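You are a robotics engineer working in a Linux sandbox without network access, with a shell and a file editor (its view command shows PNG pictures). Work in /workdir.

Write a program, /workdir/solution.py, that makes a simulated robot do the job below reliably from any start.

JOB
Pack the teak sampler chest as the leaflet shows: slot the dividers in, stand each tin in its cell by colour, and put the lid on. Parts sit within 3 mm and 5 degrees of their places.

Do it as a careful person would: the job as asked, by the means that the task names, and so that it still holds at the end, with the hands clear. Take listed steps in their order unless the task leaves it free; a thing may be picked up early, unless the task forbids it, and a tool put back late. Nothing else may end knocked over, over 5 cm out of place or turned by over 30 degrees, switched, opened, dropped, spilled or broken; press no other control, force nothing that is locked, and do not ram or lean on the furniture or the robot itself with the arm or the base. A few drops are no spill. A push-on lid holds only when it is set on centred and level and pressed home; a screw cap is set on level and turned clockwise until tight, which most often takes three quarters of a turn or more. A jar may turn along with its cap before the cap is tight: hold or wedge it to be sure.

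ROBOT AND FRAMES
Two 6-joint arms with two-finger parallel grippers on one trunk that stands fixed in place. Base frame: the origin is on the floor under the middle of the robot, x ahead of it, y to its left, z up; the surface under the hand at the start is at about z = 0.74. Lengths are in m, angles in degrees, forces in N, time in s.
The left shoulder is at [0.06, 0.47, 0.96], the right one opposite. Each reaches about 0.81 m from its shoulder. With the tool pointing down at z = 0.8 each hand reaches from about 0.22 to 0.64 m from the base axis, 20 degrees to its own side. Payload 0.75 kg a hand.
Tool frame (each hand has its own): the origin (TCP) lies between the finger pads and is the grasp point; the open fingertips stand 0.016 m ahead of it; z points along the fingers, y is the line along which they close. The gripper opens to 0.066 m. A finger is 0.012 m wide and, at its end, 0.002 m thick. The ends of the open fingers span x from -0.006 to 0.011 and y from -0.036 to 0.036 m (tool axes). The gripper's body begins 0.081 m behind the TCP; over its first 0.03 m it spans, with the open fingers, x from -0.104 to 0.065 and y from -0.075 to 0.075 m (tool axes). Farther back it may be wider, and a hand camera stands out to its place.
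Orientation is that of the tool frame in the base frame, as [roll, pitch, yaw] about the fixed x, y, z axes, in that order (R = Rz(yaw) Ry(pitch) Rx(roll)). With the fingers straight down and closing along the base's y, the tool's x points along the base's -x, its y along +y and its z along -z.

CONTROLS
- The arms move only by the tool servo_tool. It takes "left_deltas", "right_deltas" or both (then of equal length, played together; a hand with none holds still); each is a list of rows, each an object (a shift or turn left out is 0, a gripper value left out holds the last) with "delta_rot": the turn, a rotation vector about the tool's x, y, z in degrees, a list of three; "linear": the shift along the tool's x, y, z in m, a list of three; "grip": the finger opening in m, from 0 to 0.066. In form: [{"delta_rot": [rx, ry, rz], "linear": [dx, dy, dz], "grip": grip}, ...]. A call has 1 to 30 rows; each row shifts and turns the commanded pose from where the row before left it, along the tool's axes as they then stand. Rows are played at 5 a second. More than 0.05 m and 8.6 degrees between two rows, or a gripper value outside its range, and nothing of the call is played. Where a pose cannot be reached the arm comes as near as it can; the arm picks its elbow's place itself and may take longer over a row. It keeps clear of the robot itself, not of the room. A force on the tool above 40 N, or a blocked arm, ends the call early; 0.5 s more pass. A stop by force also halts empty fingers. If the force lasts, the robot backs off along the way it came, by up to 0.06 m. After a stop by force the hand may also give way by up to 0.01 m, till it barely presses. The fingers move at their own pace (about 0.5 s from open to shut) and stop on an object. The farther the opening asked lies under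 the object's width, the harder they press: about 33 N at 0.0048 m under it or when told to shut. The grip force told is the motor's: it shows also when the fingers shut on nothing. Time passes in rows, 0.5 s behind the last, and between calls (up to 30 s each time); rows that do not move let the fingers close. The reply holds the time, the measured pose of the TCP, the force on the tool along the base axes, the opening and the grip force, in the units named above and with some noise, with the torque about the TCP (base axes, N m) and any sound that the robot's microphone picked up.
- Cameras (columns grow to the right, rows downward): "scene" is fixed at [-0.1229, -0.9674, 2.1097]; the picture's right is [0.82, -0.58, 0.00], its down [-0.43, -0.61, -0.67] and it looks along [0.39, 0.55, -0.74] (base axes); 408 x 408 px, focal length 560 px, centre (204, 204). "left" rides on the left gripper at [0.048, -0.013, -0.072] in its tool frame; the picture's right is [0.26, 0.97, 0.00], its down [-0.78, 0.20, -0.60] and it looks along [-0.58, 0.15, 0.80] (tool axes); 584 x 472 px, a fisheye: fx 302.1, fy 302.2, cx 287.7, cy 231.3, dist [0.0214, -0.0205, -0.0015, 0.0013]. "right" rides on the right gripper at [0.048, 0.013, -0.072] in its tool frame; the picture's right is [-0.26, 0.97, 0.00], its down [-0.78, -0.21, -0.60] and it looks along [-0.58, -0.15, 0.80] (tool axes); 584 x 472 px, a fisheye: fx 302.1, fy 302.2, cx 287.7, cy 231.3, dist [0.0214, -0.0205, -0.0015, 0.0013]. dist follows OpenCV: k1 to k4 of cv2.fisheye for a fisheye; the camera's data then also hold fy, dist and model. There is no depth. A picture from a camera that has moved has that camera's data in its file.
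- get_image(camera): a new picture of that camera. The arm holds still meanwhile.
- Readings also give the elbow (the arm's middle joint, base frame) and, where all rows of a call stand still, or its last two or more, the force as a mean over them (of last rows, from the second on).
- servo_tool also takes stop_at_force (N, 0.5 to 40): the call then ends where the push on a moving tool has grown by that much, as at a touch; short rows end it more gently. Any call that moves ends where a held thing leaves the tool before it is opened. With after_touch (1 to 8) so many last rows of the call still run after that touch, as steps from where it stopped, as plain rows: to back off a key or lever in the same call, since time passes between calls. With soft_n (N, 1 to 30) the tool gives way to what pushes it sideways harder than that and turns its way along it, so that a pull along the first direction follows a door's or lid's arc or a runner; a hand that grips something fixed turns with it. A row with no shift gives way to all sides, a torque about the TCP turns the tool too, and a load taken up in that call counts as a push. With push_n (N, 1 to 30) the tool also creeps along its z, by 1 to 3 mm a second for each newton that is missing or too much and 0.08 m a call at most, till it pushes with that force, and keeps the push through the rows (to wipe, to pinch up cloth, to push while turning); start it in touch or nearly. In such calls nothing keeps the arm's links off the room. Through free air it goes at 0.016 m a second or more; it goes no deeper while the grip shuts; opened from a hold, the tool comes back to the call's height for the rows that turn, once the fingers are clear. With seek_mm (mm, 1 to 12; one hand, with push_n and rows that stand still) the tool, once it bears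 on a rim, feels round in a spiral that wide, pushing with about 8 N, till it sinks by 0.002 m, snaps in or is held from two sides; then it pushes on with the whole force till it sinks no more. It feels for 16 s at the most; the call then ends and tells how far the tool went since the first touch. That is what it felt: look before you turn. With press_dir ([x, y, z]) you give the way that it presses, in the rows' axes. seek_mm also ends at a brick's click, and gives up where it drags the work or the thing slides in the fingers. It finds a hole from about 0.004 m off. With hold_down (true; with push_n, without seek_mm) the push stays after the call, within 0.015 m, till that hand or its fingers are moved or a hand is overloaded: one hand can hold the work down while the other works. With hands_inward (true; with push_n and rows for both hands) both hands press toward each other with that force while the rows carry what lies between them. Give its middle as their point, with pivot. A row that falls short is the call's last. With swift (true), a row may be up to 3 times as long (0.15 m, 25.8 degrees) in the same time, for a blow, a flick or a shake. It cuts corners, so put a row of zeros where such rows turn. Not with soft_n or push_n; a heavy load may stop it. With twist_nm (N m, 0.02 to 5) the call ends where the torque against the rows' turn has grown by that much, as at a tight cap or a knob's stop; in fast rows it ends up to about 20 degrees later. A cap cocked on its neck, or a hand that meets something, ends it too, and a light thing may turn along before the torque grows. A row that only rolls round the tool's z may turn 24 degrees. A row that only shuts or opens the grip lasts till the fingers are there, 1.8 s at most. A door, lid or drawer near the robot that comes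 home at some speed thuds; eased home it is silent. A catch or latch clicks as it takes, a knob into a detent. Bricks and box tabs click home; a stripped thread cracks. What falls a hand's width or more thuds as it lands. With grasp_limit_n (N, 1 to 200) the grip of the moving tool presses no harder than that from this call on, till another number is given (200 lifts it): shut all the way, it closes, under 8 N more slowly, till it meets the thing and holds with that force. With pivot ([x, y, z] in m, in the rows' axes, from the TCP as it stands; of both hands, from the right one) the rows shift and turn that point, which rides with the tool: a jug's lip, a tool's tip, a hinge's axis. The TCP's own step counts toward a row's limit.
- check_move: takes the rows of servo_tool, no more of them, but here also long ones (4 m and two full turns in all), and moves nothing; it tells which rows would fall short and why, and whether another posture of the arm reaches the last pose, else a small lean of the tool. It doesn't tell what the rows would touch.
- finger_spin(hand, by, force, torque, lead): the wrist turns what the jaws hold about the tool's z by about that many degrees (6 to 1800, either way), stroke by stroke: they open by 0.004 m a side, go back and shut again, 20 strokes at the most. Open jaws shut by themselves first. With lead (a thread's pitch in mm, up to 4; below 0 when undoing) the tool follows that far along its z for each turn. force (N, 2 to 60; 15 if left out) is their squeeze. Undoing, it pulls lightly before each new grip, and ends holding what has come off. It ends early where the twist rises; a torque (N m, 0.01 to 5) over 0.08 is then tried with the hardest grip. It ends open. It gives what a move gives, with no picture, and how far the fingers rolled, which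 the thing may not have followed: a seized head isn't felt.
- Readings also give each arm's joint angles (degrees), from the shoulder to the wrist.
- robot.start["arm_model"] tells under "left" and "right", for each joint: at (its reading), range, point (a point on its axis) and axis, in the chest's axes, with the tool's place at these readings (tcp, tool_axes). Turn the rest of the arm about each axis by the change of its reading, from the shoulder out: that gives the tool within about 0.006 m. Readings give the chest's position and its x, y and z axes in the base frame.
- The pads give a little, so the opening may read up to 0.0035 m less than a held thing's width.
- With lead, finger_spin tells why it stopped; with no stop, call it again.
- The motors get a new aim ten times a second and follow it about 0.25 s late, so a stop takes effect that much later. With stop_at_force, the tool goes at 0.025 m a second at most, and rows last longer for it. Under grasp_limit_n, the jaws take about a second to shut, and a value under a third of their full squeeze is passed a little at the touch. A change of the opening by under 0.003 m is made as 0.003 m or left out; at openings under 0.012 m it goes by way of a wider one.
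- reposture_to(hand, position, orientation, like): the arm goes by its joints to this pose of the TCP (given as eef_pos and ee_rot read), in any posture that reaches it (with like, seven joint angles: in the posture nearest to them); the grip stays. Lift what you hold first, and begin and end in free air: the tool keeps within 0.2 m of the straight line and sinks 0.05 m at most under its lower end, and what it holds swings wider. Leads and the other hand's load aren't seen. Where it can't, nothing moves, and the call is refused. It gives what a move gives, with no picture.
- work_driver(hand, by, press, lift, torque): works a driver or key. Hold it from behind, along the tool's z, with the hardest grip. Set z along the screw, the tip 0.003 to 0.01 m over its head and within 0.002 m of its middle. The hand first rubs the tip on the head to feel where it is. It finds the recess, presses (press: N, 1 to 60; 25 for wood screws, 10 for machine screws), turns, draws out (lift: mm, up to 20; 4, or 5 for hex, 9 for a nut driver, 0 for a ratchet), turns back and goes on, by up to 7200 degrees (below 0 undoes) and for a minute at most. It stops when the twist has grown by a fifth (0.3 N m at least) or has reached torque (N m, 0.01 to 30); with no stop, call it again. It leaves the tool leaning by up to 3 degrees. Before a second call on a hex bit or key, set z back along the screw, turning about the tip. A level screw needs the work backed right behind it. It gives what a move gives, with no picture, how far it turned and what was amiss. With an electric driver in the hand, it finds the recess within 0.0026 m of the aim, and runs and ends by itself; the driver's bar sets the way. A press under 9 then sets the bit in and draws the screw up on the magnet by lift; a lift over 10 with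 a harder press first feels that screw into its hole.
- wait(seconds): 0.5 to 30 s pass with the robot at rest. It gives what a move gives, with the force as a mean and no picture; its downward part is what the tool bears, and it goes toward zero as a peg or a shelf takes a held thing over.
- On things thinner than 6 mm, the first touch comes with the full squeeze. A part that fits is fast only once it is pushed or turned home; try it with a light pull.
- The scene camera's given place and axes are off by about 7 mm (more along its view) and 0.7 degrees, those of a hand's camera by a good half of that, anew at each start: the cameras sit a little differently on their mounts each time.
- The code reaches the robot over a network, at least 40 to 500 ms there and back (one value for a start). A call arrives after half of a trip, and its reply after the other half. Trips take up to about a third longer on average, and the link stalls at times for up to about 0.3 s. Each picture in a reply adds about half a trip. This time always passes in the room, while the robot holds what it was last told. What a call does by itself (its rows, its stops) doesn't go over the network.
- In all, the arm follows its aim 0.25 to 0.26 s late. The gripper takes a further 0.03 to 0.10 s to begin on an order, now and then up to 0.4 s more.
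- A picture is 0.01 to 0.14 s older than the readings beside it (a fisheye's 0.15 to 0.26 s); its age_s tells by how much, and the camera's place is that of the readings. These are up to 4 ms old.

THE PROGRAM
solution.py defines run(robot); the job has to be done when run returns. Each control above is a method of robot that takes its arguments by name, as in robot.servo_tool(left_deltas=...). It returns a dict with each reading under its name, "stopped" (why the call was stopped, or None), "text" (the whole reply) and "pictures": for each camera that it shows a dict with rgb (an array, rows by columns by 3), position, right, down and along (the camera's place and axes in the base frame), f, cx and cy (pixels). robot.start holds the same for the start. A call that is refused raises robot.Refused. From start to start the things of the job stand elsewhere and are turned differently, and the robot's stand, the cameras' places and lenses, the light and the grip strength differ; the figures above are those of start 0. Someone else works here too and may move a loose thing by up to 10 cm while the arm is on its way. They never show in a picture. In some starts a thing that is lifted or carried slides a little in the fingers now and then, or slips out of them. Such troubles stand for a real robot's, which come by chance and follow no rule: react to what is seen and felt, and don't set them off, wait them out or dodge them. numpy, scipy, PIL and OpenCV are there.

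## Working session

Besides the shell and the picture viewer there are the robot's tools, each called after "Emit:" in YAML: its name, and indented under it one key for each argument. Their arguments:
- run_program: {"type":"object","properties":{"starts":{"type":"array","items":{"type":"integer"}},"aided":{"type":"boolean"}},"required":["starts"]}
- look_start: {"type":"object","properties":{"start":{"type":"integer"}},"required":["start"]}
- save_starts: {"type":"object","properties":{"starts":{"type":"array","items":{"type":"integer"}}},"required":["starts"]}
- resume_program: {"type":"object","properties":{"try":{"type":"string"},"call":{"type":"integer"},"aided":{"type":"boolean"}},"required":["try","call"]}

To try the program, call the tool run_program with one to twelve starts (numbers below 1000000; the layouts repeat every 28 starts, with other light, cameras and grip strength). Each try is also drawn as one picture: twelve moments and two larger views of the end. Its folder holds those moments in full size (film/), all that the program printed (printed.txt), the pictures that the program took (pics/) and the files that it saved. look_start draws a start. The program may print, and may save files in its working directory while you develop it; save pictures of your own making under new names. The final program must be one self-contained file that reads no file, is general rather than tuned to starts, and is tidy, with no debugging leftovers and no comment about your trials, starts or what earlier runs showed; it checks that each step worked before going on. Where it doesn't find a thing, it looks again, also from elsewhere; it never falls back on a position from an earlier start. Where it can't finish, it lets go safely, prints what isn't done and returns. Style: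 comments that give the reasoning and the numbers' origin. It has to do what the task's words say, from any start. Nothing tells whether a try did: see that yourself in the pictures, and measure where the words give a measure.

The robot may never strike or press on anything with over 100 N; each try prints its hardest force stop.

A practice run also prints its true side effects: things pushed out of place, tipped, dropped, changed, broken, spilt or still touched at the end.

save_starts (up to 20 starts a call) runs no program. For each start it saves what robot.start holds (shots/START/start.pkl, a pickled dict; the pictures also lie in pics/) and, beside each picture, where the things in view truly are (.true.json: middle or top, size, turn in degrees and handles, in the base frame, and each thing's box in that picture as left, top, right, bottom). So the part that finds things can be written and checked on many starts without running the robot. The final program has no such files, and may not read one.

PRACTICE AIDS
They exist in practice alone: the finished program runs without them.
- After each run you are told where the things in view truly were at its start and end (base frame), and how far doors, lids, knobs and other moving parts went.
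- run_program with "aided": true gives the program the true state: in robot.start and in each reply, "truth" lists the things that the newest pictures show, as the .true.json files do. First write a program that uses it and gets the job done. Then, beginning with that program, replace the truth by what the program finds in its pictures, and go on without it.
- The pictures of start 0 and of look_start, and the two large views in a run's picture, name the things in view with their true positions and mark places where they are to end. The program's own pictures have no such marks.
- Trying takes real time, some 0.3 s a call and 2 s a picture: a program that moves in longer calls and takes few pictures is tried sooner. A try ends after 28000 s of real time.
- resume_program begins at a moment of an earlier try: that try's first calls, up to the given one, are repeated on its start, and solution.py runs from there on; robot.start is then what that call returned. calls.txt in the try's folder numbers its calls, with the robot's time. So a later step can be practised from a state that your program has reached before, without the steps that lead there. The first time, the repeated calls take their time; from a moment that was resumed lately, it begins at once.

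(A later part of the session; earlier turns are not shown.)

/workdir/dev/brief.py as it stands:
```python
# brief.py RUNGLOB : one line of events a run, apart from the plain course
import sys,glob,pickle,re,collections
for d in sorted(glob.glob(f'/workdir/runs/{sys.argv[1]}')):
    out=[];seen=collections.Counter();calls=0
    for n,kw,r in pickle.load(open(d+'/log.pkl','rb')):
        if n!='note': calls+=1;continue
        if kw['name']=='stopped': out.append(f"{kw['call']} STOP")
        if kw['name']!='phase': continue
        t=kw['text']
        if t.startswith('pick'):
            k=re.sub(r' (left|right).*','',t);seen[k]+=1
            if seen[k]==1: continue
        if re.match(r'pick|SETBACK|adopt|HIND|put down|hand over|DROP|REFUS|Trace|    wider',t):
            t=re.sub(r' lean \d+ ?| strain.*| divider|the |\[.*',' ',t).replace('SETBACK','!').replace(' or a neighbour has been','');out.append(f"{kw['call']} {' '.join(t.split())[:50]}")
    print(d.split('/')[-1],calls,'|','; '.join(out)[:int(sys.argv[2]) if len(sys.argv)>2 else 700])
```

```bash
cd /workdir; cat src/40_world* src/50_arm* src/60_parts*
```

```text
# ---------------------------------------------------------------------------
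# What is known of the world: one Kalman filter over the arms' errors, the
# cameras' mounts and the things' poses. Seeing a thing that stands level on
# the table thus also calibrates the arm that looks.
# ---------------------------------------------------------------------------

SIDES = ("left", "right")
# Each joint reads off by a constant, and by some play that changes as it moves.
JOINT_OFFSET = np.array([1.6, 0.8, 0.8, 3.2, 2.2, 2.2]) * DEG
JOINT_PLAY = np.array([0.1, 0.1, 0.1, 0.3, 0.25, 0.2]) * DEG


def spread(shift, turn):
    """A covariance from deviations in mm and degrees (one each, or one an axis)."""
    return np.diag(np.r_[np.ones(3) * shift * MM, np.ones(3) * turn * DEG] ** 2)


class World:
    def __init__(self):
        self.value, self.slot, self.parent, self.shape = {}, {}, {}, {}
        self.covariance = np.zeros((0, 0))
        self.joints, self.opening = {}, {}
        for side in SIDES:
            self.put((side, "offset"), np.zeros(6), np.diag(JOINT_OFFSET ** 2))
            self.put((side, "play"), np.zeros(6), np.diag(JOINT_PLAY ** 2))

    def put(self, name, value, covariance, parent=None):
        """Forgets what was known of name and starts it afresh."""
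        if name not in self.slot:
            self.slot[name] = slice(len(self.covariance), len(self.covariance) + 6)
            self.covariance = np.pad(self.covariance, (0, 6))
        at = self.slot[name]
        self.covariance[at] = self.covariance[:, at] = 0
        self.covariance[at, at] = covariance
        self.value[name], self.parent[name] = value, parent

    def lose(self, name):
        """Keeps of a thing only where it last was, as a place to begin the search."""
        self.put(name, self.where(name), spread(1, 1))
        self.shape.pop(name, None)

    def loosen(self, name, covariance):
        self.covariance[self.slot[name], self.slot[name]] += covariance

    def sliding(self, name, shift, turn):
        """The spread, in a thing's own axes, of its sliding on the table however it lies."""
        return carried(spread((shift, shift, 0), (0, 0, turn)), pose(axes=self.where(name)[:3, :3]))

    def nudge(self, name, shift, turn):
        self.loosen(name, self.sliding(name, shift, turn))

    def turn_about(self, name, half_turn):
        """Gives a thing the other axes in which its outline is the same."""
        at = self.slot[name]
        self.value[name] = self.value[name] @ half_turn
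        self.covariance[at] = carry(half_turn) @ self.covariance[at]
        self.covariance[:, at] = self.covariance[:, at] @ carry(half_turn).T

    def arm_read(self, side, joints, opening):
        moved = abs(joints - self.joints.get(side, joints))
        kept = np.exp(-(moved + 0.2 * moved.max()) / (5 * DEG))
        at = self.slot[side, "play"]
        self.covariance[at] *= kept[:, None]
        self.covariance[:, at] *= kept
        self.covariance[at, at] += np.diag((1 - kept ** 2) * JOINT_PLAY ** 2)
        self.value[side, "play"] = self.value[side, "play"] * kept
        self.joints[side], self.opening[side] = joints, opening

    def joint_error(self, side):
        return self.value[side, "offset"] + self.value[side, "play"]

    def frame(self, name):
        """A tool's, camera's or thing's pose in the base frame, and its Jacobian."""
        J = np.zeros((6, len(self.covariance)))
        if name is None:
            return np.eye(4), J
        if name in SIDES:
            q = self.joints[name] + self.joint_error(name)
            J[:, self.slot[name, "offset"]] = J[:, self.slot[name, "play"]] = joint_jacobian(name, q)
            return tool_pose(name, q), J
        above, J = self.frame(self.parent[name])
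        J = carry(self.value[name]) @ J
        J[:, self.slot[name]] += np.eye(6)
        return above @ self.value[name], J

    def where(self, name):
        return self.frame(name)[0]

    def between(self, base, name):
        (A, JA), (B, JB) = self.frame(base), self.frame(name)
        T = inv(A) @ B
        return T, JB - carry(T) @ JA

    def doubt(self, base, name):
        J = self.between(base, name)[1]
        return J @ self.covariance @ J.T

    def absorb(self, base, name, seen, information, pull=np.zeros(6)):
        """Takes in that name was seen at a pose in base's axes (iterated Kalman update)."""
        before, step = dict(self.value), np.zeros(len(self.covariance))
        for _ in range(3):
            T, J = self.between(base, name)
            shared = self.covariance @ J.T
            gain = shared @ np.linalg.inv(np.eye(6) + information @ (J @ shared + spread(0.1, 0.04)))
            step = gain @ (information @ (log6(inv(T) @ seen) + J @ step) + pull)
            for key, value in before.items():
                part = step[self.slot[key]]
                self.value[key] = value + part if value.ndim == 1 else value @ exp6(part)
        self.covariance -= gain @ information @ shared.T
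        self.covariance = (self.covariance + self.covariance.T) / 2

    def shape_of(self, name):
        return gripper_shape(round(self.opening[name], 4)) if name in SIDES else self.shape[name]

    def scene(self, camera, without=()):
        """The grippers and things as [(shape, pose in the camera's axes), ...]."""
        to_camera = inv(self.where(camera))
        return [(self.shape_of(name), to_camera @ self.where(name))
                for name in (*SIDES, *self.shape) if name not in without]

    def gap(self, points, names):
        """The least distance from these points to the named things or grippers."""
        return min([self.shape_of(name).gap(apply(inv(self.where(name)), points)) for name in names], default=1.0)

    def sight(self, view, name, slack=spread(0.6, 0.3)):
        return fit(view, self.shape_of(name), self.between(view.camera, name)[0],
                   self.doubt(view.camera, name) + slack, self.scene(view.camera, [name]))


# ---------------------------------------------------------------------------
# Moving an arm. A joint stays where it is until its command is a band's width
# away, so the command is laid at the band's edge on the side it is to go to.
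# ---------------------------------------------------------------------------

# Command less reading for a joint going down and going up, from slow sweeps.
BAND = np.array([[-0.12, -2.7, -0.9, -0.08, -0.25, -0.15],
                 [0.18, -0.35, 0.0, 0.12, 0.25, 0.18]]) * DEG
# The joints' ranges, less room for the band and short of a straight elbow or wrist.
RANGE = np.array([[-170, -25, 24, -125, 15, -165], [170, 67, 140, 125, 118, 165]]) * DEG
WIDE = 0.066
STILL = {"linear": [0, 0, 0]}


class Setback(Exception):
    """A step did not work; it may be tried again from a fresh look."""


class Defeat(Exception):
    """The job cannot be finished."""


def pose_read(reply, side):
    turn = Rotation.from_euler("xyz", reply[side + "_ee_rot"], degrees=True)
    return pose(reply[side + "_eef_pos"], turn.as_matrix())


class Arm:
    def __init__(self, robot, world, side, hear):
        self.robot, self.world, self.side, self.hear = robot, world, side, hear
        self.camera, self.outward = (side, "camera"), np.sign(SHOULDER[side][1])
        self.band = BAND.copy()
        self.command = self.held = self.width = self.plan = None

    @property
    def joints(self):
        return self.world.joints[self.side]

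    @property
    def tool(self):
        return self.world.where(self.side)

    @property
    def opening(self):
        return self.world.opening[self.side]

    def joints_to(self, T):
        """What the joints will read when the tool truly is at T."""
        return joints_for(self.side, T) - self.world.joint_error(self.side)

    def strain(self, T):
        """0 with all joints in the middle of their ranges, 1 with one at an end."""
        return (abs(2 * self.joints_to(T) - RANGE.sum(0)) / (RANGE[1] - RANGE[0])).max()

    def reaches(self, T):
        """Nearer than 0.255 m to the base's axis the hand would meet the trunk."""
        return np.hypot(*T[:2, 3]) > 0.255 and self.strain(T) < 1

    def resync(self, T=None):
        """Rows only add to the command; a move to a stated pose, by default the present one, makes it known."""
        for _ in range(3):
            self.command = tool_pose(self.side, self.joints + self.band.mean(0)) if T is None else T
            turn = Rotation.from_matrix(self.command[:3, :3]).as_euler("xyz", degrees=True)
            try:
                return self.hear(self.robot.reposture_to(hand=self.side, position=self.command[:3, 3].tolist(),
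                                                         orientation=turn.tolist()))
            except self.robot.Refused:
                NOTE("phase", text="REFUSED resync")
                self.hear(self.robot.servo_tool(**{self.side + "_deltas": [{"linear": [0, 0, -0.03]}, STILL, STILL]}))
        raise Defeat(f"the {self.side} arm is stuck")

    def serve(self, rows, **options):
        """One call; after a stop, or a push of the robot's own, the command is made known again."""
        reply = self.robot.servo_tool(**{self.side + "_deltas": rows}, **options)
        self.hear(reply)
        stopped = reply["stopped"] or any(key.startswith(self.side + " hand") for key in reply)
        if stopped or "push_n" in options:
            NOTE("stopped" if stopped else "pushed", text=reply["text"])
            self.resync()
        if self.held and self.opening < self.width / 2:
            name, self.held = self.held, None
            self.world.lose(name)
            raise Setback(f"the {name} slipped out of the fingers")
        if stopped:
            raise Setback(f"the {self.side} arm was stopped")

    def play(self, commands, grip=None, rest=0):
        """Plays commanded joint angles as rows."""
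        rows = []
        for q in commands:
            whole = log6(inv(self.command) @ tool_pose(self.side, q))
            parts = int(max(np.linalg.norm(whole[:3]) / 0.049, np.linalg.norm(whole[3:]) / (8.4 * DEG))) + 1
            start = self.command
            for part in range(1, parts + 1):
                T = start @ exp6(whole * part / parts)
                row, self.command = log6(inv(self.command) @ T), T
                rows.append({"linear": row[:3].tolist(), "delta_rot": (row[3:] / DEG).tolist()})
        rows += [dict(STILL) for _ in range(rest)]
        if grip is not None:
            rows[0]["grip"] = grip
        for first in range(0, len(rows), 30):
            self.serve(rows[first:first + 30])

    def lag(self):
        return joints_for(self.side, self.command) - self.joints

    def follow(self, path, grip=None, free=True, rest=2):
        """Goes through joint readings; a joint with next to no way to go is left stuck.

        The shoulder then stays at its band's edge, ready to go on; the others would creep there.
        """
        way = np.diff([self.joints, *path], axis=0)
        lag, going, commands = self.band.mean(0), np.zeros(6, int), []
        lag[1] = self.lag()[1]
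        moves = abs(way).sum(0) > 0.04 * DEG
        for q, step in zip(path, way):
            going = np.where(moves & (abs(step) > 0.04 * DEG / len(path)), np.sign(step), going).astype(int)
            lag = np.where(going != 0, self.band[(going > 0) * 1, range(6)], lag)
            commands.append(np.where(moves, q, self.joints) + lag)
        self.play(commands, grip, rest)
        # Moves through free air correct the bands; one that falls over 1.2 degrees short has met something.
        miss = (self.lag() - lag) * abs(going)
        if free and (miss * going).max() < 1.2 * DEG:
            self.band[(going > 0) * 1, range(6)] += 0.3 * miss.clip(-0.5 * DEG, 0.5 * DEG)
            self.band[(going < 0) * 1, range(6)] += 0.1 * miss.clip(-0.5 * DEG, 0.5 * DEG)
        NOTE("move", side=self.side, miss=self.joints - path[-1], way=way.sum(0), rows=len(path))

    def go(self, T, pace=0.035, **how):
        """Takes the TCP straight to T; the tool turns as the joints' own blend would."""
        first, last = self.joints, self.joints_to(T)
        a, b = tool_pose(self.side, first), tool_pose(self.side, last)
        turn = abs((last - first) @ [-1, 0, 0, 0, 0, 1]) + abs(last - first)[3:5].max() / 2
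        count = int(max(np.linalg.norm(b[:3, 3] - a[:3, 3]) / pace, turn / (7 * DEG))) + 1
        path = [joints_for(self.side, pose(a[:3, 3] + (b[:3, 3] - a[:3, 3]) * t,
                                           tool_pose(self.side, first + (last - first) * t)[:3, :3]))
                for t in np.arange(1, count) / count]
        self.follow([*path, last], **how)

    def back_off(self):
        self.go(self.tool @ pose((0, 0, -0.07)), pace=0.015, free=False)

    def miss(self, T):
        """How far (m) and by what angle the tool is from T."""
        off = log6(inv(self.tool) @ T)
        return np.linalg.norm(off[:3]), np.linalg.norm(off[3:])

    def grip(self, opening, **options):
        self.serve([{"grip": opening}, *[STILL] * 2], **options)

    def relax(self):
        """A joint creeps while its command lies at the band's edge, and stays put in the middle."""
        self.play([self.joints + self.band.mean(0)], rest=1)

    def press(self, force):
        """Pushes straight down for 2 s."""
        self.serve([STILL] * 10, push_n=force, press_dir=(-self.tool[2, :3]).tolist())


# ---------------------------------------------------------------------------
# The parts, in the leaflet's order. The chest's x runs along it and its brass
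# plate, the front, is on its -y side; the cells are 54 mm apart.
# ---------------------------------------------------------------------------

FLOOR = 12.4                # mm, of the chest, over the table


@dataclass
class Part:
    """Lengths in mm and angles in degrees, in the part's own axes."""
    shape: Shape
    footprint: tuple        # heights and half sizes of the patch that is searched for
    holds: list             # x, y, z of the fingertips and the way the hand faces
    opening: float          # of the fingers on the way down
    leeway: float           # by how much they may miss the hold
    squeeze: float          # N
    play: tuple             # by how much it may shift and turn between the pads at a touch
    seat: tuple = None      # in the chest's axes
    facings: tuple = ()     # the ways the hand may face there
    tight: tuple = None     # by how much it may be off along and across as it enters
    watched: bool = False   # whether the other hand's camera is needed to put it in
    fallen: tuple = ()      # footprints after a fall, each with its stances: (roll about x, give or take, lift)
    along: tuple = ()       # where along its length a fallen one can be taken
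    mark: tuple = ()        # flat patches (normal, points) with something that shows which end is up


def divider(shape, length, notches, notch_heights, holds, along, **more):
    """It stands between blocks 10 mm high, and may come down on them or lean on them."""
    strip = [(notch + x, z) for notch in notches for x in range(-9, 10) for z in notch_heights]
    return Part(shape, ((8, 28), (length / 2, 3)), holds, opening=30, leeway=1.5, squeeze=15, play=(0.5, 1),
                watched=True, along=along, mark=[((0, s, 0), [(x, 2 * s, z) for x, z in strip]) for s in (-1, 1)],
                fallen=[(((18, 34), (length / 2, 3)), [(0, 2, 10), (0, 10, 6), (-30, 10, 0), (30, 10, 0)]),
                        (((9,), (length / 2, 13)), [(65, 10, 0), (90, 10, 1), (90, 10, 9), (115, 10, 0)])], **more)


def short_divider(x):
    """Held 18 mm off its middle, so that the fingers come down beside the long one."""
    return divider(SHORT, 110, [0], range(3, 14, 2), [(-18, 0, 19, 0), (18, 0, 19, 180)], (-48, -20, 20, 48),
                   seat=(x, 0, FLOOR), facings=(90, -90), tight=(0.6, 0.35))


def tin(colour, column, row):
    """The fingers stand on the cell's diagonal, where the neighbours leave room."""
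    leaf = [(x, y, 58) for x in range(-14, 15, 2) for y in range(-14, 15, 2) if np.hypot(x, y) < 15]
    return Part(tin_shape(colour), ((12, 57), (21,)), [(0, 0, 43, yaw) for yaw in range(0, 360, 15)],
                opening=66, leeway=2.5, squeeze=10, play=(0.4, 0.2), seat=(54 * column, 27 * row, FLOOR),
                facings=(45, 135, -45, -135), tight=(1.8, 1.8), along=(-11, 0), mark=[((0, 0, 1), leaf)],
                fallen=[(((20, 60), (20,)), [(0, 1, 3)]), (((13, 31), (19, 29)), [(90, 4, 0)])])


PARTS = {
    "chest": Part(CHEST, ((5, 44), (88, 61)), [(0, y, 25, yaw) for y in both(58) for yaw in (0, 180)]
                  + [(x, 0, 25, yaw) for x in both(85) for yaw in (90, -90)],
                  opening=46, leeway=4, squeeze=40, play=(1, 1)),
    "long divider": divider(LONG, 164, both(27), range(19, 30, 2), [(0, 0, 19, 0), (0, 0, 19, 180)],
                            (-72, -55, 55, 72), seat=(0, 0, FLOOR), facings=(0, 180), tight=(0.7, 0.35)),
    "first short divider": short_divider(-27),
    "second short divider": short_divider(27),
    "yellow tin": tin(YELLOW, -1, 1), "black tin": tin(BLACK, 0, 1), "red tin": tin(RED, 1, 1),
    "blue tin": tin(BLUE, -1, -1), "white tin": tin(WHITE, 0, -1), "green tin": tin(GREEN, 1, -1),
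    "lid": Part(LID, ((3, 39), (90, 63)), [(0, 0, 45, 0), (0, 0, 45, 180)], opening=50, leeway=1.5,
                squeeze=20, play=(0.5, 1), seat=(0, 0, 40), facings=(0, 180), watched=True,
                fallen=[(((8, 44), (90, 63)), [(0, 4, 3)])]),
}
TINS = [name for name in PARTS if name.endswith("tin")]
FINGERTIPS = np.array([3.7, 0, 16]) * MM
TRAY_FLOOR = TABLE + 4 * MM
RIM = 48 * MM               # of the chest, over the table


def hold_pose(hold, lean):
    """The tool's pose in the thing's axes; it leans about the line along which it closes."""
    return pose(np.array(hold[:3]) * MM, pointing(hold[3] * DEG, lean * DEG)) @ pose(-FINGERTIPS)


def seat_pose(name):
    return flat(*np.array(PARTS[name].seat) * MM, PARTS[name].facings[0] * DEG)


def raised(T, by):
    return pose((0, 0, by)) @ T


def rolled(shape, angle):
    """A turn about the x axis through a shape's middle."""
    return pose(shape.middle) @ exp6([0, 0, 0, angle, 0, 0]) @ pose(-shape.middle)


def lowest(shape, T):
    return apply(T, shape.corners)[:, 2].min()


def width_between(shape, held):
    """How wide a shape, at this pose in the tool's axes, is between the pads."""
    x, y, z = (apply(held, shape.points) - FINGERTIPS).T
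    return np.ptp(y[(abs(x) < 6 * MM) & (abs(y) < WIDE / 2) & (z < 0)])


def lying(T):
    return abs(T[2, 2]) < np.cos(50 * DEG)
```

```bash
cd /workdir; cat src/10_* src/20_* ; cat dev/rec.py; cat dev/build.sh
```

```text
from collections import Counter, namedtuple
from contextlib import suppress
from copy import copy
from dataclasses import dataclass
from functools import lru_cache
from itertools import product

import cv2
import numpy as np
from scipy import ndimage
from scipy.spatial import ConvexHull
from scipy.spatial.transform import Rotation

cv2.setNumThreads(1)
MM, DEG = 1e-3, np.pi / 180
TABLE = 0.74


# ---------------------------------------------------------------------------
# Poses are 4 x 4 matrices; a small change of a pose is a shift and a rotation
# vector, both in the pose's own axes.
# ---------------------------------------------------------------------------

def pose(place=(0, 0, 0), axes=np.eye(3)):
    T = np.eye(4)
    T[:3, :3], T[:3, 3] = axes, place
    return T


def inv(T):
    return pose(-T[:3, :3].T @ T[:3, 3], T[:3, :3].T)


def apply(T, points):
    return np.asarray(points) @ T[:3, :3].T + T[:3, 3]


def exp6(change):
    return pose(change[:3], cv2.Rodrigues(np.array(change[3:], float))[0])


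def log6(T):
    return np.r_[T[:3, 3], Rotation.from_matrix(T[:3, :3]).as_rotvec()]


def rot_y(a):
    return np.array([[np.cos(a), 0, np.sin(a)], [0, 1, 0], [-np.sin(a), 0, np.cos(a)]])


def rot_z(a):
    return np.array([[np.cos(a), -np.sin(a), 0], [np.sin(a), np.cos(a), 0], [0, 0, 1]])


def flat(x, y, z, yaw=0.0):
    return pose((x, y, z), rot_z(yaw))


def yaw_of(T):
    return np.arctan2(T[1, 0], T[0, 0])


def wrap(angle, period=2 * np.pi):
    return (angle + period / 2) % period - period / 2


def ramp(x, zero, one):
    return np.clip((x - zero) / (one - zero), 0, 1)


def carry(T):
    """Turns a small change given in a frame into the same change in T's axes."""
    R, (x, y, z) = T[:3, :3], T[:3, 3]
    cross = np.array([[0, -z, y], [z, 0, -x], [-y, x, 0]])
    return np.block([[R.T, -R.T @ cross], [np.zeros((3, 3)), R.T]])


def carried(covariance, T):
    return carry(T) @ covariance @ carry(T).T


# ---------------------------------------------------------------------------
# The arm: three links and a ball wrist, as in robot.start["arm_model"].
# ---------------------------------------------------------------------------

SHOULDER = {"left": np.array([0.06, 0.47, 0.96]), "right": np.array([0.06, -0.47, 0.96])}
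UPPER_ARM, FOREARM, HAND = np.array([0.06, 0, 0.3]), 0.3, 0.1997


def joint_frames(side, q):
    """The frame that each joint turns, and last the tool's."""
    waist = pose(SHOULDER[side], rot_z(q[0]))
    shoulder = waist @ pose(axes=rot_y(q[1]))
    elbow = shoulder @ pose(UPPER_ARM, rot_y(q[2]))
    forearm = elbow @ pose((0, 0, FOREARM), rot_z(q[3]))
    wrist = forearm @ pose(axes=rot_y(q[4]))
    return waist, shoulder, elbow, forearm, wrist, wrist @ pose((0, 0, HAND), rot_z(q[5]))


def tool_pose(side, q):
    return joint_frames(side, q)[-1]


def joints_for(side, T):
    """Elbow-up joint angles; the elbow is straight where T lies too far."""
    w = T[:3, 3] - HAND * T[:3, 2] - SHOULDER[side]
    upper, kink = np.linalg.norm(UPPER_ARM), np.arctan2(UPPER_ARM[0], UPPER_ARM[2])
    bend = np.arccos(np.clip((w @ w - upper ** 2 - FOREARM ** 2) / (2 * upper * FOREARM), -1, 1))
    waist = np.arctan2(w[1], w[0])
    shoulder = (np.arctan2(np.hypot(w[0], w[1]), w[2]) - kink
                - np.arctan2(FOREARM * np.sin(bend), upper + FOREARM * np.cos(bend)))
    M = (rot_z(waist) @ rot_y(shoulder + bend + kink)).T @ T[:3, :3]
    return np.array([waist, shoulder, bend + kink, np.arctan2(M[1, 2], M[0, 2]),
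                     np.arccos(np.clip(M[2, 2], -1, 1)), np.arctan2(M[2, 1], -M[2, 0])])


def joint_jacobian(side, q):
    """The tool's small change, in its own axes, for each joint's."""
    frames = joint_frames(side, q)
    return np.stack([carry(inv(frame) @ frames[-1])[:, 3 + axis]
                     for frame, axis in zip(frames, (2, 1, 1, 2, 1, 2))], 1)


def pointing(yaw, lean=0.0):
    """Tool axes with the fingers down, the camera looking toward yaw, leant that way."""
    return rot_z(yaw) @ rot_y(-lean) @ np.diag([-1.0, 1, -1])


# ---------------------------------------------------------------------------
# Shapes: unions of convex solids, each of one stuff, in mm about the middle
# of the thing's foot.
# ---------------------------------------------------------------------------

(NOTHING, ROBOT, TEAK, GROOVE, BIRCH, BRASS,
 YELLOW, BLACK, RED, BLUE, WHITE, GREEN) = range(12)
STEP = 1.0 * MM


class Shape:
    def __init__(self, *solids):
        planes, points, along, faces, owner = [], [], [], [], []
        for number, (_, corners) in enumerate(solids):
            corners = np.array(corners) * MM
            hull = ConvexHull(corners)
            own, face = np.unique(hull.equations.round(7), axis=0, return_inverse=True)
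            face = face.ravel()
            planes.append(own)
            for i, k in np.argwhere(face[:, None] < face[hull.neighbors]):
                a, b = corners[np.delete(hull.simplices[i], k)]
                count = int(np.ceil(np.linalg.norm(b - a) / STEP))
                points.append(a + np.outer((np.arange(count) + 0.5) / count, b - a))
                along += [(b - a) / count] * count
                faces += [own[[face[i], face[hull.neighbors[i, k]]], :3]] * count
                owner += [number] * count
        self.stuff = np.array([stuff for stuff, _ in solids])
        self.corners = np.vstack([corners for _, corners in solids]) * MM
        self.planes = np.vstack(planes).astype("f4")
        self.solid = np.repeat(np.arange(len(solids)), [len(p) for p in planes])
        self.first = np.searchsorted(self.solid, np.arange(len(solids)))
        self.points, self.along = np.vstack(points), np.array(along)
        self.faces, self.owner = np.array(faces), np.array(owner)
        self.sharp = (self.faces[:, 0] * self.faces[:, 1]).sum(1) < 0.8
        self.middle = (self.corners.min(0) + self.corners.max(0)) / 2
        self.radius = np.linalg.norm(self.corners - self.middle, axis=1).max()

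    def cast(self, eye, rays):
        """Depth (inf for a miss), solid and normal of the face that each ray meets."""
        slope = self.planes[:, :3] @ rays.T.astype("f4")
        slope[slope == 0] = 1e-9
        t = -(self.planes @ np.r_[eye, 1].astype("f4"))[:, None] / slope
        entering = np.where(slope < 0, t, -np.inf)
        enter = np.maximum.reduceat(entering, self.first)
        leave = np.minimum.reduceat(np.where(slope > 0, t, np.inf), self.first)
        enter[(enter > leave) | (enter < 0)] = np.inf
        solid = enter.argmin(0)
        plane = np.where(self.solid[:, None] == solid, entering, -np.inf).argmax(0)
        return enter.min(0), solid, self.planes[plane, :3]

    def gap(self, points):
        """How far at least the nearest of these points lies outside."""
        return np.maximum.reduceat(self.planes[:, :3] @ points.T + self.planes[:, 3:], self.first).min()


def box(stuff, xs, ys, zs):
    return stuff, [(x, y, z) for x in xs for y in ys for z in zs]


def turned(stuff, *rings, sides=28):
    """A round solid from (radius, height) rings."""
    angles = np.arange(sides) * 2 * np.pi / sides
    grow = 2 / (1 + np.cos(np.pi / sides))
    return stuff, [(grow * r * np.cos(a), grow * r * np.sin(a), z) for r, z in rings for a in angles]


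def both(v):
    return -v, v


def chest_shape():
    """182 x 128 on 3 mm feet: a shoulder at 40, a lip up to 48, six grooves 5 wide."""
    solids = [box(TEAK, both(91), both(64), (3.1, 12.7))]
    for s in (-1, 1):
        solids += [box(TEAK, (s * 84, s * 91), both(64), (3.1, 40)),
                   box(TEAK, both(91), (s * 57, s * 64), (3.1, 40)),
                   box(TEAK, (s * 79.3, s * 85.3), both(58.3), (5, 48)),
                   box(TEAK, both(85.3), (s * 52.3, s * 58.3), (5, 48)),
                   box(GROOVE, (s * 79.25, s * 83), both(2.6), (12.7, 48.05))]
        solids += [box(GROOVE, (x - 2.6, x + 2.6), (s * 52.25, s * 56), (12.7, 48.05)) for x in both(27)]
    return Shape(*solids)


CHEST = chest_shape()
# The long divider is notched from above, the short ones from below.
LONG = Shape(box(BIRCH, both(82), both(2), (0, 16)),
             *[box(BIRCH, xs, both(2), (0, 32)) for xs in ((-82, -29.55), both(24.45), (29.55, 82))])
SHORT = Shape(box(BIRCH, both(55), both(2), (16, 32)),
              *[box(BIRCH, xs, both(2), (0, 32)) for xs in ((-55, -2.55), (2.55, 55))])
LID = Shape(box(TEAK, both(91), both(64), (0, 40)), turned(BRASS, (9, 39), (9, 54), sides=16),
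            turned(BRASS, (11, 54), (11, 60), (9, 62), sides=16))


def tin_shape(colour):
    """The cap's chamfer shows as two edges; with only one, a fit may take either and err by 3 mm."""
    return Shape(turned(colour, (21.5, 0), (21.5, 46)), turned(colour, (22.5, 46), (22.5, 57.25), (21.75, 58)))


@lru_cache(8)
def gripper_shape(opening):
    """Two fingers, each a wedge on a root, and the body; measured from their outlines."""
    wedge = [(8.64, 0, 16), (-1.2, 0, 16), (8.64, 2, 16), (-1.2, 2, 16), (19.03, 24.37, -36.06),
             (19.03, 4, -36.06), (-27.03, 7.12, -56), (-22, 24.37, -50)]
    root = [(x, y, z) for y in (6.9, 24.4) for x, z in
            ((19, -36), (27.9, -46), (29, -52), (19, -65), (19, -85), (-16.5, -85), (-16.5, -56))]
    return Shape(*[(ROBOT, (np.array(part) + (0, opening / MM / 2, 0)) * (1, side, 1))
                   for side in (1, -1) for part in (wedge, root)],
                 box(ROBOT, (-104, 65), both(75), (-150, -81)))


def bulk(opening):
    """Points that outline a gripper with its camera, and the camera's view toward the pads."""
    camera = [*product((30, 50, 70), (-30, -10, 10, 30), (-81, -58)), *np.linspace((48, 0, -72), (20, 0, -30), 5)]
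    return np.vstack([gripper_shape(opening).points[::5], np.array(camera) * MM])


# ---- development recorder (not part of the final program) ----
import pickle as _pk, traceback as _tb, copy as _cp
LIMIT=1100
class _Rec:
    def __init__(s,robot):
        s._r=robot; s.start=robot.start; s.Refused=robot.Refused; s.log=[('start',{},s._strip(robot.start))]; s.calls=0
    def _strip(s,r):
        r=dict(r)
        if 'pictures' in r: r['pictures']={c:{k:(v if k!='rgb' else cv2.imencode('.png',v)[1]) for k,v in p.items()} for c,p in r['pictures'].items()}
        return r
    def note(s,name,**kw):
        if name=='state':
            e=kw.pop('eyes');w=e.world;v=kw.pop('view')
            kw=dict(camera=v.camera,balance=e.balance[v.camera[0]],value=dict(w.value),parent=dict(w.parent),joints=dict(w.joints),opening=dict(w.opening),known=list(w.shape),
                    slot=dict(w.slot),covariance=w.covariance.astype('f4'),where={n:w.where(n) for n in [*w.shape,*SIDES]})
        if kw.get('sighting') is not None: kw['sighting']=kw['sighting']._asdict()
        s.log.append(('note',dict(kw,name=name,call=s.calls),None))
    def __getattr__(s,n):
        f=getattr(s._r,n)
        def g(**kw):
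            if s.calls>LIMIT: raise RuntimeError('call limit')
            r=f(**kw); s.calls+=1; s.log.append((n,kw,s._strip(r))); return r
        return g
_run=run
def run(robot):
    global NOTE
    rec=_Rec(robot); NOTE=rec.note
    try: _run(rec)
    except Exception: NOTE('phase',text=_tb.format_exc()); print(_tb.format_exc()[-400:])
    finally: _pk.dump(rec.log,open('log.pkl','wb'))
#!/bin/bash
# build.sh [extra files...] : development build with the recorder
cd /workdir; cat src/*.py "$@" dev/rec.py > solution.py; python3 -m py_compile solution.py && wc -l solution.py
```

```bash
cd /workdir; cat src/30_*; cd dev; python3 brief.py '022_start58' 5000
```

```text
# ---------------------------------------------------------------------------
# Pictures
# ---------------------------------------------------------------------------

def colour_of(rgb):
    """Red over green and green over blue, as logarithms, and the brightness."""
    r, g, b = np.moveaxis(rgb + 3, -1, 0)
    return np.log(r / g), np.log(g / b), (r + g + b) / 3


def likeness(stuff, rgb):
    """How much (0 to 1) colours look like a stuff, once the table is balanced to grey.

    Shade and sheen move a colour along a = 0.55 b; across that line teak lies
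    0.14 from the table, the birch dividers, the trays and all greys.
    """
    a, b, light = colour_of(rgb)
    red = a - 0.55 * b
    if stuff in (TEAK, GROOVE):
        return ramp(red, 0.02, 0.12) * ramp(red, 0.45, 0.3)
    if stuff == BIRCH:
        return ramp(b, -0.15, 0.15) * ramp(red, 0.12, 0.04) * ramp(red, -0.15, -0.07)
    if stuff in (BRASS, YELLOW):
        return ramp(b, 0.2, 0.6) * ramp(red, 0.02, -0.12) * ramp(a, -0.15, -0.02)
    if stuff == RED:
        return ramp(red, 0.2, 0.55)
    if stuff == GREEN:
        return ramp(red, -0.1, -0.5) * ramp(a, -0.1, -0.3)
    if stuff == BLUE:
        return ramp(b, -0.25, -0.6) * ramp(a, -0.1, -0.3)
    grey = ramp(abs(red), 0.13, 0.06) * ramp(b, -0.48, -0.33)
    if stuff == WHITE:
        return grey * ramp(b, 0.0, -0.16) * ramp(light, 70, 150)
    return grey * ramp(b, 0.12, -0.02) * ramp(light, 120, 55)


def table_colour(rgb):
    """The commonest bright, warm colour of a picture that is mostly table."""
    a, b, light = colour_of(cv2.GaussianBlur(rgb.astype("f4"), (0, 0), 1.0))
    warm = (light > 80) & (a + b > 0.15)
    counts, a_bins, b_bins = np.histogram2d(a[warm], b[warm], 40, [[-0.1, 0.3], [0.05, 0.45]])
    i, j = np.unravel_index(ndimage.gaussian_filter(counts, 1.5).argmax(), counts.shape)
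    return a_bins[i] + 0.005, b_bins[j] + 0.005


def camera_pose(picture):
    u, _, v = np.linalg.svd(np.stack([picture[axis] for axis in ("right", "down", "along")], 1))
    return pose(picture["position"], u @ v)


class View:
    """A picture with its lens. Points are given in the camera's axes."""

    def __init__(self, camera, picture, balance):
        self.camera, self.up = camera, camera_pose(picture)[2, :3]
        self.focal = np.array([picture["f"], picture.get("fy", picture["f"])])
        self.centre = np.array([picture["cx"], picture["cy"]])
        self.dist = picture.get("dist")
        a, b = balance
        gains = np.exp([-a, 0, b]).astype("f4")
        self.rgb = (picture["rgb"].astype("f4") + 3) * gains - 3
        # The exposure changes from picture to picture; the table is brought to 140.
        a, b, light = colour_of(cv2.blur(self.rgb, (3, 3))[::4, ::4])
        table = (abs(a) < 0.05) & (abs(b) < 0.07) & (light > 50)
        if table.mean() > 0.05:
            self.rgb *= 140 / np.median(light[table])
        self.size = np.array(self.rgb.shape[1::-1])
        self.clear = np.ones(self.rgb.shape[:2], bool)

    def mask(self, scene):
        """The pixels that these shapes cover, with some 3 px to spare."""
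        grid = np.stack(np.meshgrid(*[np.arange(1.5, n, 4) for n in self.size]), -1)
        met = np.isfinite(cast(scene, self.rays(grid.reshape(-1, 2)))[0]).reshape(grid.shape[:2])
        return cv2.resize(met.astype("f4"), tuple(self.size)) > 0.02

    def project(self, points):
        xy, z = points[..., :2], points[..., 2:]
        if self.dist is None:
            return self.centre + self.focal * xy / z
        r = np.linalg.norm(xy, axis=-1, keepdims=True) + 1e-12
        angle = np.arctan2(r, z)
        return self.centre + self.focal * xy / r * angle * self.bulge(np.minimum(angle, 1.4))

    def bulge(self, angle):
        return np.polyval([*self.dist[::-1], 1], angle ** 2)

    def rays(self, pixels):
        xy = (pixels - self.centre) / self.focal
        r = np.linalg.norm(xy, axis=-1, keepdims=True) + 1e-12
        angle = np.arctan(r) if self.dist is None else r
        for _ in range(0 if self.dist is None else 5):
            angle = r / self.bulge(angle)
        return np.concatenate([xy / r * np.sin(angle), np.cos(angle)], -1)

    def shows(self, pixels, margin=4):
        """Within the picture and the fisheye's bright circle (318 px), and not behind fingers."""
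        inside = ((pixels > margin) & (pixels < self.size - 1 - margin)).all(-1)
        column, row = np.moveaxis(np.where(inside[..., None], pixels + 0.5, 0).astype(int), -1, 0)
        return inside & self.clear[row, column] & (np.linalg.norm(pixels - self.centre, axis=-1) < 318 - margin)

    def sample(self, pixels):
        pixels = pixels.astype("f4")
        return cv2.remap(self.rgb, pixels[..., 0], pixels[..., 1], cv2.INTER_CUBIC,
                         borderMode=cv2.BORDER_REPLICATE).clip(0)


def cast(scene, rays):
    """Depth, thing, solid, stuff and normal of what rays meet in [(shape, pose), ...]."""
    depth = np.full(len(rays), np.inf)
    thing, solid, stuff = np.full((3, len(rays)), [[-1], [-1], [NOTHING]])
    normal = np.zeros_like(rays)
    for number, (shape, T) in enumerate(scene):
        middle = apply(T, shape.middle)
        near = np.flatnonzero(middle @ middle - np.maximum(rays @ middle, 0) ** 2 < shape.radius ** 2)
        if len(near):
            t, which, face = shape.cast(inv(T)[:3, 3], rays[near] @ T[:3, :3])
            won = t < depth[near]
            at = near[won]
            depth[at], thing[at], solid[at], normal[at] = t[won], number, which[won], face[won] @ T[:3, :3].T
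            stuff[at] = shape.stuff[which[won]]
    return depth, thing, solid, stuff, normal


class Outline:
    """The edges of a thing that a view should show, as points some pixels apart.

    Rays cast on both sides of each point tell whether it is hidden and which
    stuffs meet there; each normal points from the edge's own stuff outward.
    """

    def __init__(self, view, shape, T, others, spacing=4.0):
        self.view = view
        facing = np.einsum("nkj,nj->nk", shape.faces, inv(T)[:3, 3] - shape.points) > 0
        index = np.flatnonzero((facing[:, 0] != facing[:, 1]) | (facing.all(1) & shape.sharp))
        points = apply(T, shape.points[index])
        pixels = view.project(points)
        along = view.project(points + shape.along[index] @ T[:3, :3].T * 0.1) - pixels
        length = 10 * np.linalg.norm(along, axis=1) + 1e-9
        keep = view.shows(pixels) & (np.diff(np.cumsum(length) // spacing, prepend=0) > 0)
        index, points, pixels = index[keep], points[keep], pixels[keep]
        normals = along[keep, ::-1] * (10, -10) / length[keep, None]

        sides = pixels + np.multiply.outer([-2, -0.05, 0.05, 2], normals)
        *met, faces = cast([(shape, T), *others], view.rays(sides.reshape(-1, 2)))
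        met = [m.reshape(4, -1) for m in (*met, faces @ view.up, faces @ T[:3, 2])]
        depth, thing, solid = met[:3]
        own = (thing == 0) & (solid == shape.owner[index])
        turn = (own[2] & ~own[1]) | (own[2] & own[1] & (met[4][2] > met[4][1]))
        depth, thing, solid, stuff, upward, axial, own = [np.where(turn, m[::-1], m) for m in (*met, own)]
        normals[turn] *= -1

        distance = np.linalg.norm(points, axis=1)
        open_to_view = own[1] & (depth[1:3].min(0) > distance - 1.5 * MM)
        meets_other = stuff[1] != stuff[2]
        overhangs = depth[2] > distance + 4 * MM
        self.glossy = shape.stuff[0] >= YELLOW
        crease = own[2] & (upward[1] - upward[2] > (0.2 if self.glossy else 0.5))
        clean = (stuff[0] == stuff[1]) & (stuff[3] == stuff[2])
        if shape.stuff[0] == ROBOT:
            keep = open_to_view & clean & meets_other
        else:
            clean |= (stuff[1] == GROOVE) & (stuff[2] == TEAK)
            keep = open_to_view & clean & (stuff[2] != ROBOT) & (meets_other | overhangs | crease)
        # Seen from within 26 degrees of its axis, a tin's side is a mirror.
        if self.glossy:
            keep &= (abs(axial[1]) > 0.5) | (abs(points @ T[:3, 2]) < 0.9 * distance)
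        self.index = index[keep]
        self.points, self.pixels, self.normals = shape.points[self.index], pixels[keep], normals[keep]
        self.inner, self.outer = stuff[1, keep], stuff[2, keep]
        # Tops are lighter than sides, grooves and fingers darker than all around them.
        self.lighter = np.select([np.isin(self.inner, (GROOVE, ROBOT)), crease[keep]], [-1, not self.glossy], 0)
        nudged = [view.project(apply(T @ exp6(1e-5 * e), self.points)) for e in np.eye(6)]
        self.jacobian = np.einsum("knj,nj->nk", nudged - self.pixels, self.normals) / 1e-5

    def candidates(self, reach, most=4):
        """Offsets along the normals (px) where the picture has such an edge, and their merit."""
        offsets = np.arange(-np.ceil(reach) - 2.5, np.ceil(reach) + 2.6, 0.5)
        line = self.pixels[:, None] + offsets[:, None] * self.normals[:, None]
        tangent = (self.normals[:, ::-1] * (1, -1))[:, None]
        colours = sum(self.view.sample(line + k * tangent) for k in (-1.3, 0, 1.3)) / 3
        slope = ndimage.gaussian_filter1d(colours, 1.2, axis=1, order=1)
        colours = ndimage.uniform_filter1d(colours, 3, axis=1)
        inner, outer, light = colours[:, 1:-9], colours[:, 9:-1], colours[:, 5:-5].mean(2)
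        steep = np.linalg.norm(slope, axis=2)
        before, here, after = steep[:, 4:-6], steep[:, 5:-5], steep[:, 6:-4]
        merit = ramp(here / (light + 20), 0.015, 0.06) * (here > before) * (here >= after)
        merit *= slope[:, 5:-5].sum(2) * self.lighter[:, None] <= 0
        merit *= self.view.shows(line[:, 5:-5])
        for own, other in set(zip(self.inner, self.outer)):
            rows = (self.inner == own) & (self.outer == other)
            inside, outside = likeness(own, inner[rows]), likeness(own, outer[rows])
            if own == BIRCH and other in (TEAK, GROOVE):
                # Teak in deep shade takes on the hue of birch, but is far darker.
                outside *= ramp(outer[rows].sum(2) / (inner[rows].sum(2) + 1), 0.4, 0.8)
            if own == GROOVE:
                merit[rows] *= outside
            elif own == other:
                merit[rows] *= 0.6 * (inside if self.glossy else np.minimum(inside, outside))
            else:
                merit[rows] *= ramp(inside, 0.1, 0.6) * (0.1 + 0.9 * ramp(inside - outside, 0, 0.3))
        best = np.argsort(-merit, axis=1)[:, :most]
        before, here, after, merit = [np.take_along_axis(m, best, 1) for m in (before, here, after, merit)]
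        fine = 0.25 * (after - before) / np.maximum(2 * here - before - after, 1e-6)
        return offsets[5:-5][best] + fine.clip(-0.5, 0.5), merit


def settle(jacobian, offsets, merit, changes, widths):
    """Draws each of many guesses onto the edges near it, ever more narrowly.

    Changes are in units of the prior's spread. Neighbouring points err alike,
    so each counts as if it were good to 1 px, not to the 0.3 px it scatters by.
    """
    pairs = (jacobian[:, :, None] * jacobian[:, None, :]).reshape(-1, 36)
    for width in widths:
        miss = offsets - (changes @ jacobian.T)[..., None]
        pull = merit * np.exp(-0.5 * np.minimum((miss / width) ** 2, 60))
        total = pull.sum(2)
        aim = (pull * offsets).sum(2) / (total + 1e-12)
        weight = total / (total + 0.15) / max(1.0, width) ** 2
        stiffness = (weight @ pairs).reshape(-1, 6, 6)
        changes = np.linalg.solve(stiffness + np.eye(6), ((weight * aim) @ jacobian)[..., None])[..., 0]
    miss = offsets - (changes @ jacobian.T)[..., None]
    support = (merit * np.exp(-0.5 * np.minimum((miss / max(widths[-1], 0.8)) ** 2, 60))).max(2)
    return changes, stiffness, support


Sighting = namedtuple("Sighting", "pose information pull share least points surprise")


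def fit(view, shape, T, spread, others):
    """Fits a thing's pose in the camera's axes to the picture.

    spread is the covariance of T. Gives the pose, the picture's information
    about it with the pull that the prior still balances, the share of the border
    points that were found, of all and of its least found stuff, their number and
    by how many deviations the pose lies off T; None if too little is in view.
    """
    root = np.linalg.cholesky(spread + 1e-12 * np.eye(6))
    change, chance = np.zeros(6), np.random.default_rng(0)
    for stage in range(3):
        moved = T @ exp6(root @ change)
        outline = Outline(view, shape, moved, others, spacing=(5, 4, 3)[stage])
        if len(outline.points) < 12:
            return None
        jacobian = outline.jacobian @ root
        wide = np.percentile(np.linalg.norm(jacobian, axis=1), 80)
        reach = np.clip(3 * wide, 4, 60) if stage == 0 else np.clip(wide, 3, 6) if stage == 1 else 2.5
        offsets, merit = outline.candidates(reach, 6 if reach > 10 else 3)
        offsets = offsets + (jacobian @ change)[:, None]
        if stage == 0:
            guesses = chance.normal(size=(int(np.clip(8 * wide ** 1.5, 12, 400)), 6)) * 1.2
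            guesses[0] = 0
            widths = [w for w in (8, 5, 3.5, 2.5) if w < wide] + [2, 1.5]
            guesses, _, support = settle(jacobian, offsets, merit, guesses, widths)
            guesses = guesses[np.argsort((guesses ** 2).sum(1) - 2 * support.sum(1))[:30]]
            widths = [1.5, 1.2, 1, 1, 0.8]
        else:
            guesses, widths = change[None], [1.2, 1, 0.8, 0.7, 0.6, 0.6]
        guesses, stiffness, support = settle(jacobian, offsets, merit, guesses, widths)
        best = np.argmax(2 * support.sum(1) - (guesses ** 2).sum(1))
        change = guesses[best]
    unroot = np.linalg.inv(root)
    fit.last = outline, offsets - (jacobian @ change)[:, None], merit, support[best]
    border = outline.inner != outline.outer
    groups = [border & (outline.inner == stuff) for stuff in set(shape.stuff)]
    shares = [support[best, group].mean() for group in groups if group.sum() >= 12]
    if not shares:
        return None
    return Sighting(T @ exp6(root @ change), unroot.T @ stiffness[best] @ unroot, unroot.T @ change,
                    support[best, border].mean(), min(shares), border.sum(), np.linalg.norm(change))


CELL = 2.5 * MM
GRID = np.stack(np.meshgrid(np.arange(0.16, 0.76, CELL), np.arange(-0.62, 0.62, CELL), indexing="ij"), -1)


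def likely_places(view, camera, stuffs, floor, sizes, most=6):
    """Where on a floor a thing may be: [(score, x, y, yaw), ...].

    sizes holds heights and half sizes in mm. The footprint is where the picture
    shows the thing's stuff at all these heights; that map is matched with a
    rectangle (or, for one half size, a disc) and a clear margin round it.
    """
    heights, half = floor + np.array(sizes[0]) * MM, np.array(sizes[1]) * MM
    like = np.max([likeness(stuff, cv2.GaussianBlur(view.rgb, (0, 0), 0.7)) for stuff in stuffs], 0) - 0.5
    footprint = np.inf
    for z in heights:
        pixels = view.project(apply(inv(camera), np.dstack([GRID, np.full(GRID.shape[:2], z)]))).astype("f4")
        seen = cv2.remap(like, pixels[..., 0], pixels[..., 1], cv2.INTER_LINEAR) * view.shows(pixels)
        # Closing fills in the leaf on a tin, the knob on the lid and the dividers in the chest.
        footprint = np.minimum(footprint, cv2.morphologyEx(seen, cv2.MORPH_CLOSE, np.ones((5, 5))))
    steps = np.arange(-np.ceil(np.linalg.norm(half) / CELL) - 7, np.ceil(np.linalg.norm(half) / CELL) + 8) * CELL
    x, y = np.meshgrid(steps, steps, indexing="ij")
    thin = min(half) < 15 * MM
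    yaws = [0.0] if len(half) == 1 else np.arange(0, 180, 4 if thin else 9) * DEG
    scores = []
    for yaw in yaws:
        along, across = x * np.cos(yaw) + y * np.sin(yaw), y * np.cos(yaw) - x * np.sin(yaw)
        beyond = (np.hypot(x, y) - half[0] if len(half) == 1
                  else np.maximum(abs(along) - half[0], abs(across) - half[1]))
        inside, margin = beyond < 0, (beyond > 5 * MM) & (beyond < 15 * MM)
        if len(half) == 2:
            margin = margin + 3.0 * (margin & (abs(across) < half[1]) & thin)
        scores.append(cv2.filter2D(footprint, -1, (inside / inside.sum() - margin / margin.sum()).astype("f4"),
                                   borderType=cv2.BORDER_CONSTANT))
    score, which = np.max(scores, 0), np.argmax(scores, 0)
    peaks = np.argwhere((score == ndimage.maximum_filter(score, 13)) & (score > 0.3))
    return sorted(((score[i, j], *GRID[i, j], yaws[which[i, j]]) for i, j in peaks), reverse=True)[:most]
022_start58 905 | 125 wider second short 0.43 0.77; 137 wider second short 0.81 0.82; 138 wider second short 0.79 0.82; 165 wider chest 0.77 0.78; 182 wider chest 0.61 0.62; 198 wider chest 0.69 0.70; 207 wider chest 0.58 0.58; 211 wider chest 0.40 0.58; 221 wider chest 0.81 0.80; 227 wider chest 0.71 0.72; 232 wider chest 0.42 0.53; 235 wider chest 0.45 0.53; 239 wider chest 0.39 0.54; 252 wider chest 0.22 0.51; 253 STOP; 254 ! left arm was stopped; 260 ! second short cannot be put in as it is held; 261 ! second short cannot be put in as it is held; 261 put down second short; 276 wider chest 0.77 0.76; 276 pick second short left; 292 STOP; 293 ! second short slipped out of fingers; 298 wider second short 0.89 0.89; 298 pick second short left; 447 STOP; 448 ! blue tin slipped out of fingers; 458 pick blue tin right fallen; 464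 wider blue tin 0.48 0.51; 469 hand over blue tin; 552 STOP; 553 ! green tin slipped out of fingers; 557 pick green tin right fallen; 566 hand over green tin; 640 wider lid 0.56 0.66; 642 wider lid 0.33 0.90; 660 wider lid 0.53 0.77; 666 wider lid 0.56 0.90; 667 ! lid or chest is not where it should be; 672 wider chest 0.33 0.67; 672 wider lid 0.78 0.79; 674 wider lid 0.90 0.89; 677 wider lid 0.91 0.92; 683 wider lid 0.91 0.91; 684 wider lid 0.47 0.62; 690 ! lid has caught on lip; 692 ! lid cannot be put in as it is held; 692 put down lid; 702 wider blue tin 0.74 0.77; 702 pick yellow tin right; 728 pick blue tin right; 746 pick white tin right; 771 pick lid left; 790 wider lid 0.90 0.90; 794 wider lid 0.71 0.73; 796 wider lid 0.91 0.91; 805 wider lid 0.92 0.93; 808 wider lid 0.93 0.94; 809 ! lid or chest is not where it should be; 814 wider chest 0.63 0.63; 816 wider lid 0.93 0.94; 819 wider lid 0.49 0.95; 822 wider lid 0.34 0.93; 825 wider lid 0.18 0.62; 826 wider lid 0.55 0.58; 827 STOP; 828 ! lid slipped out of fingers; 837 wider chest 0.37 0.69; 856 pick lid right; 877 wider lid 0.84 0.84
```

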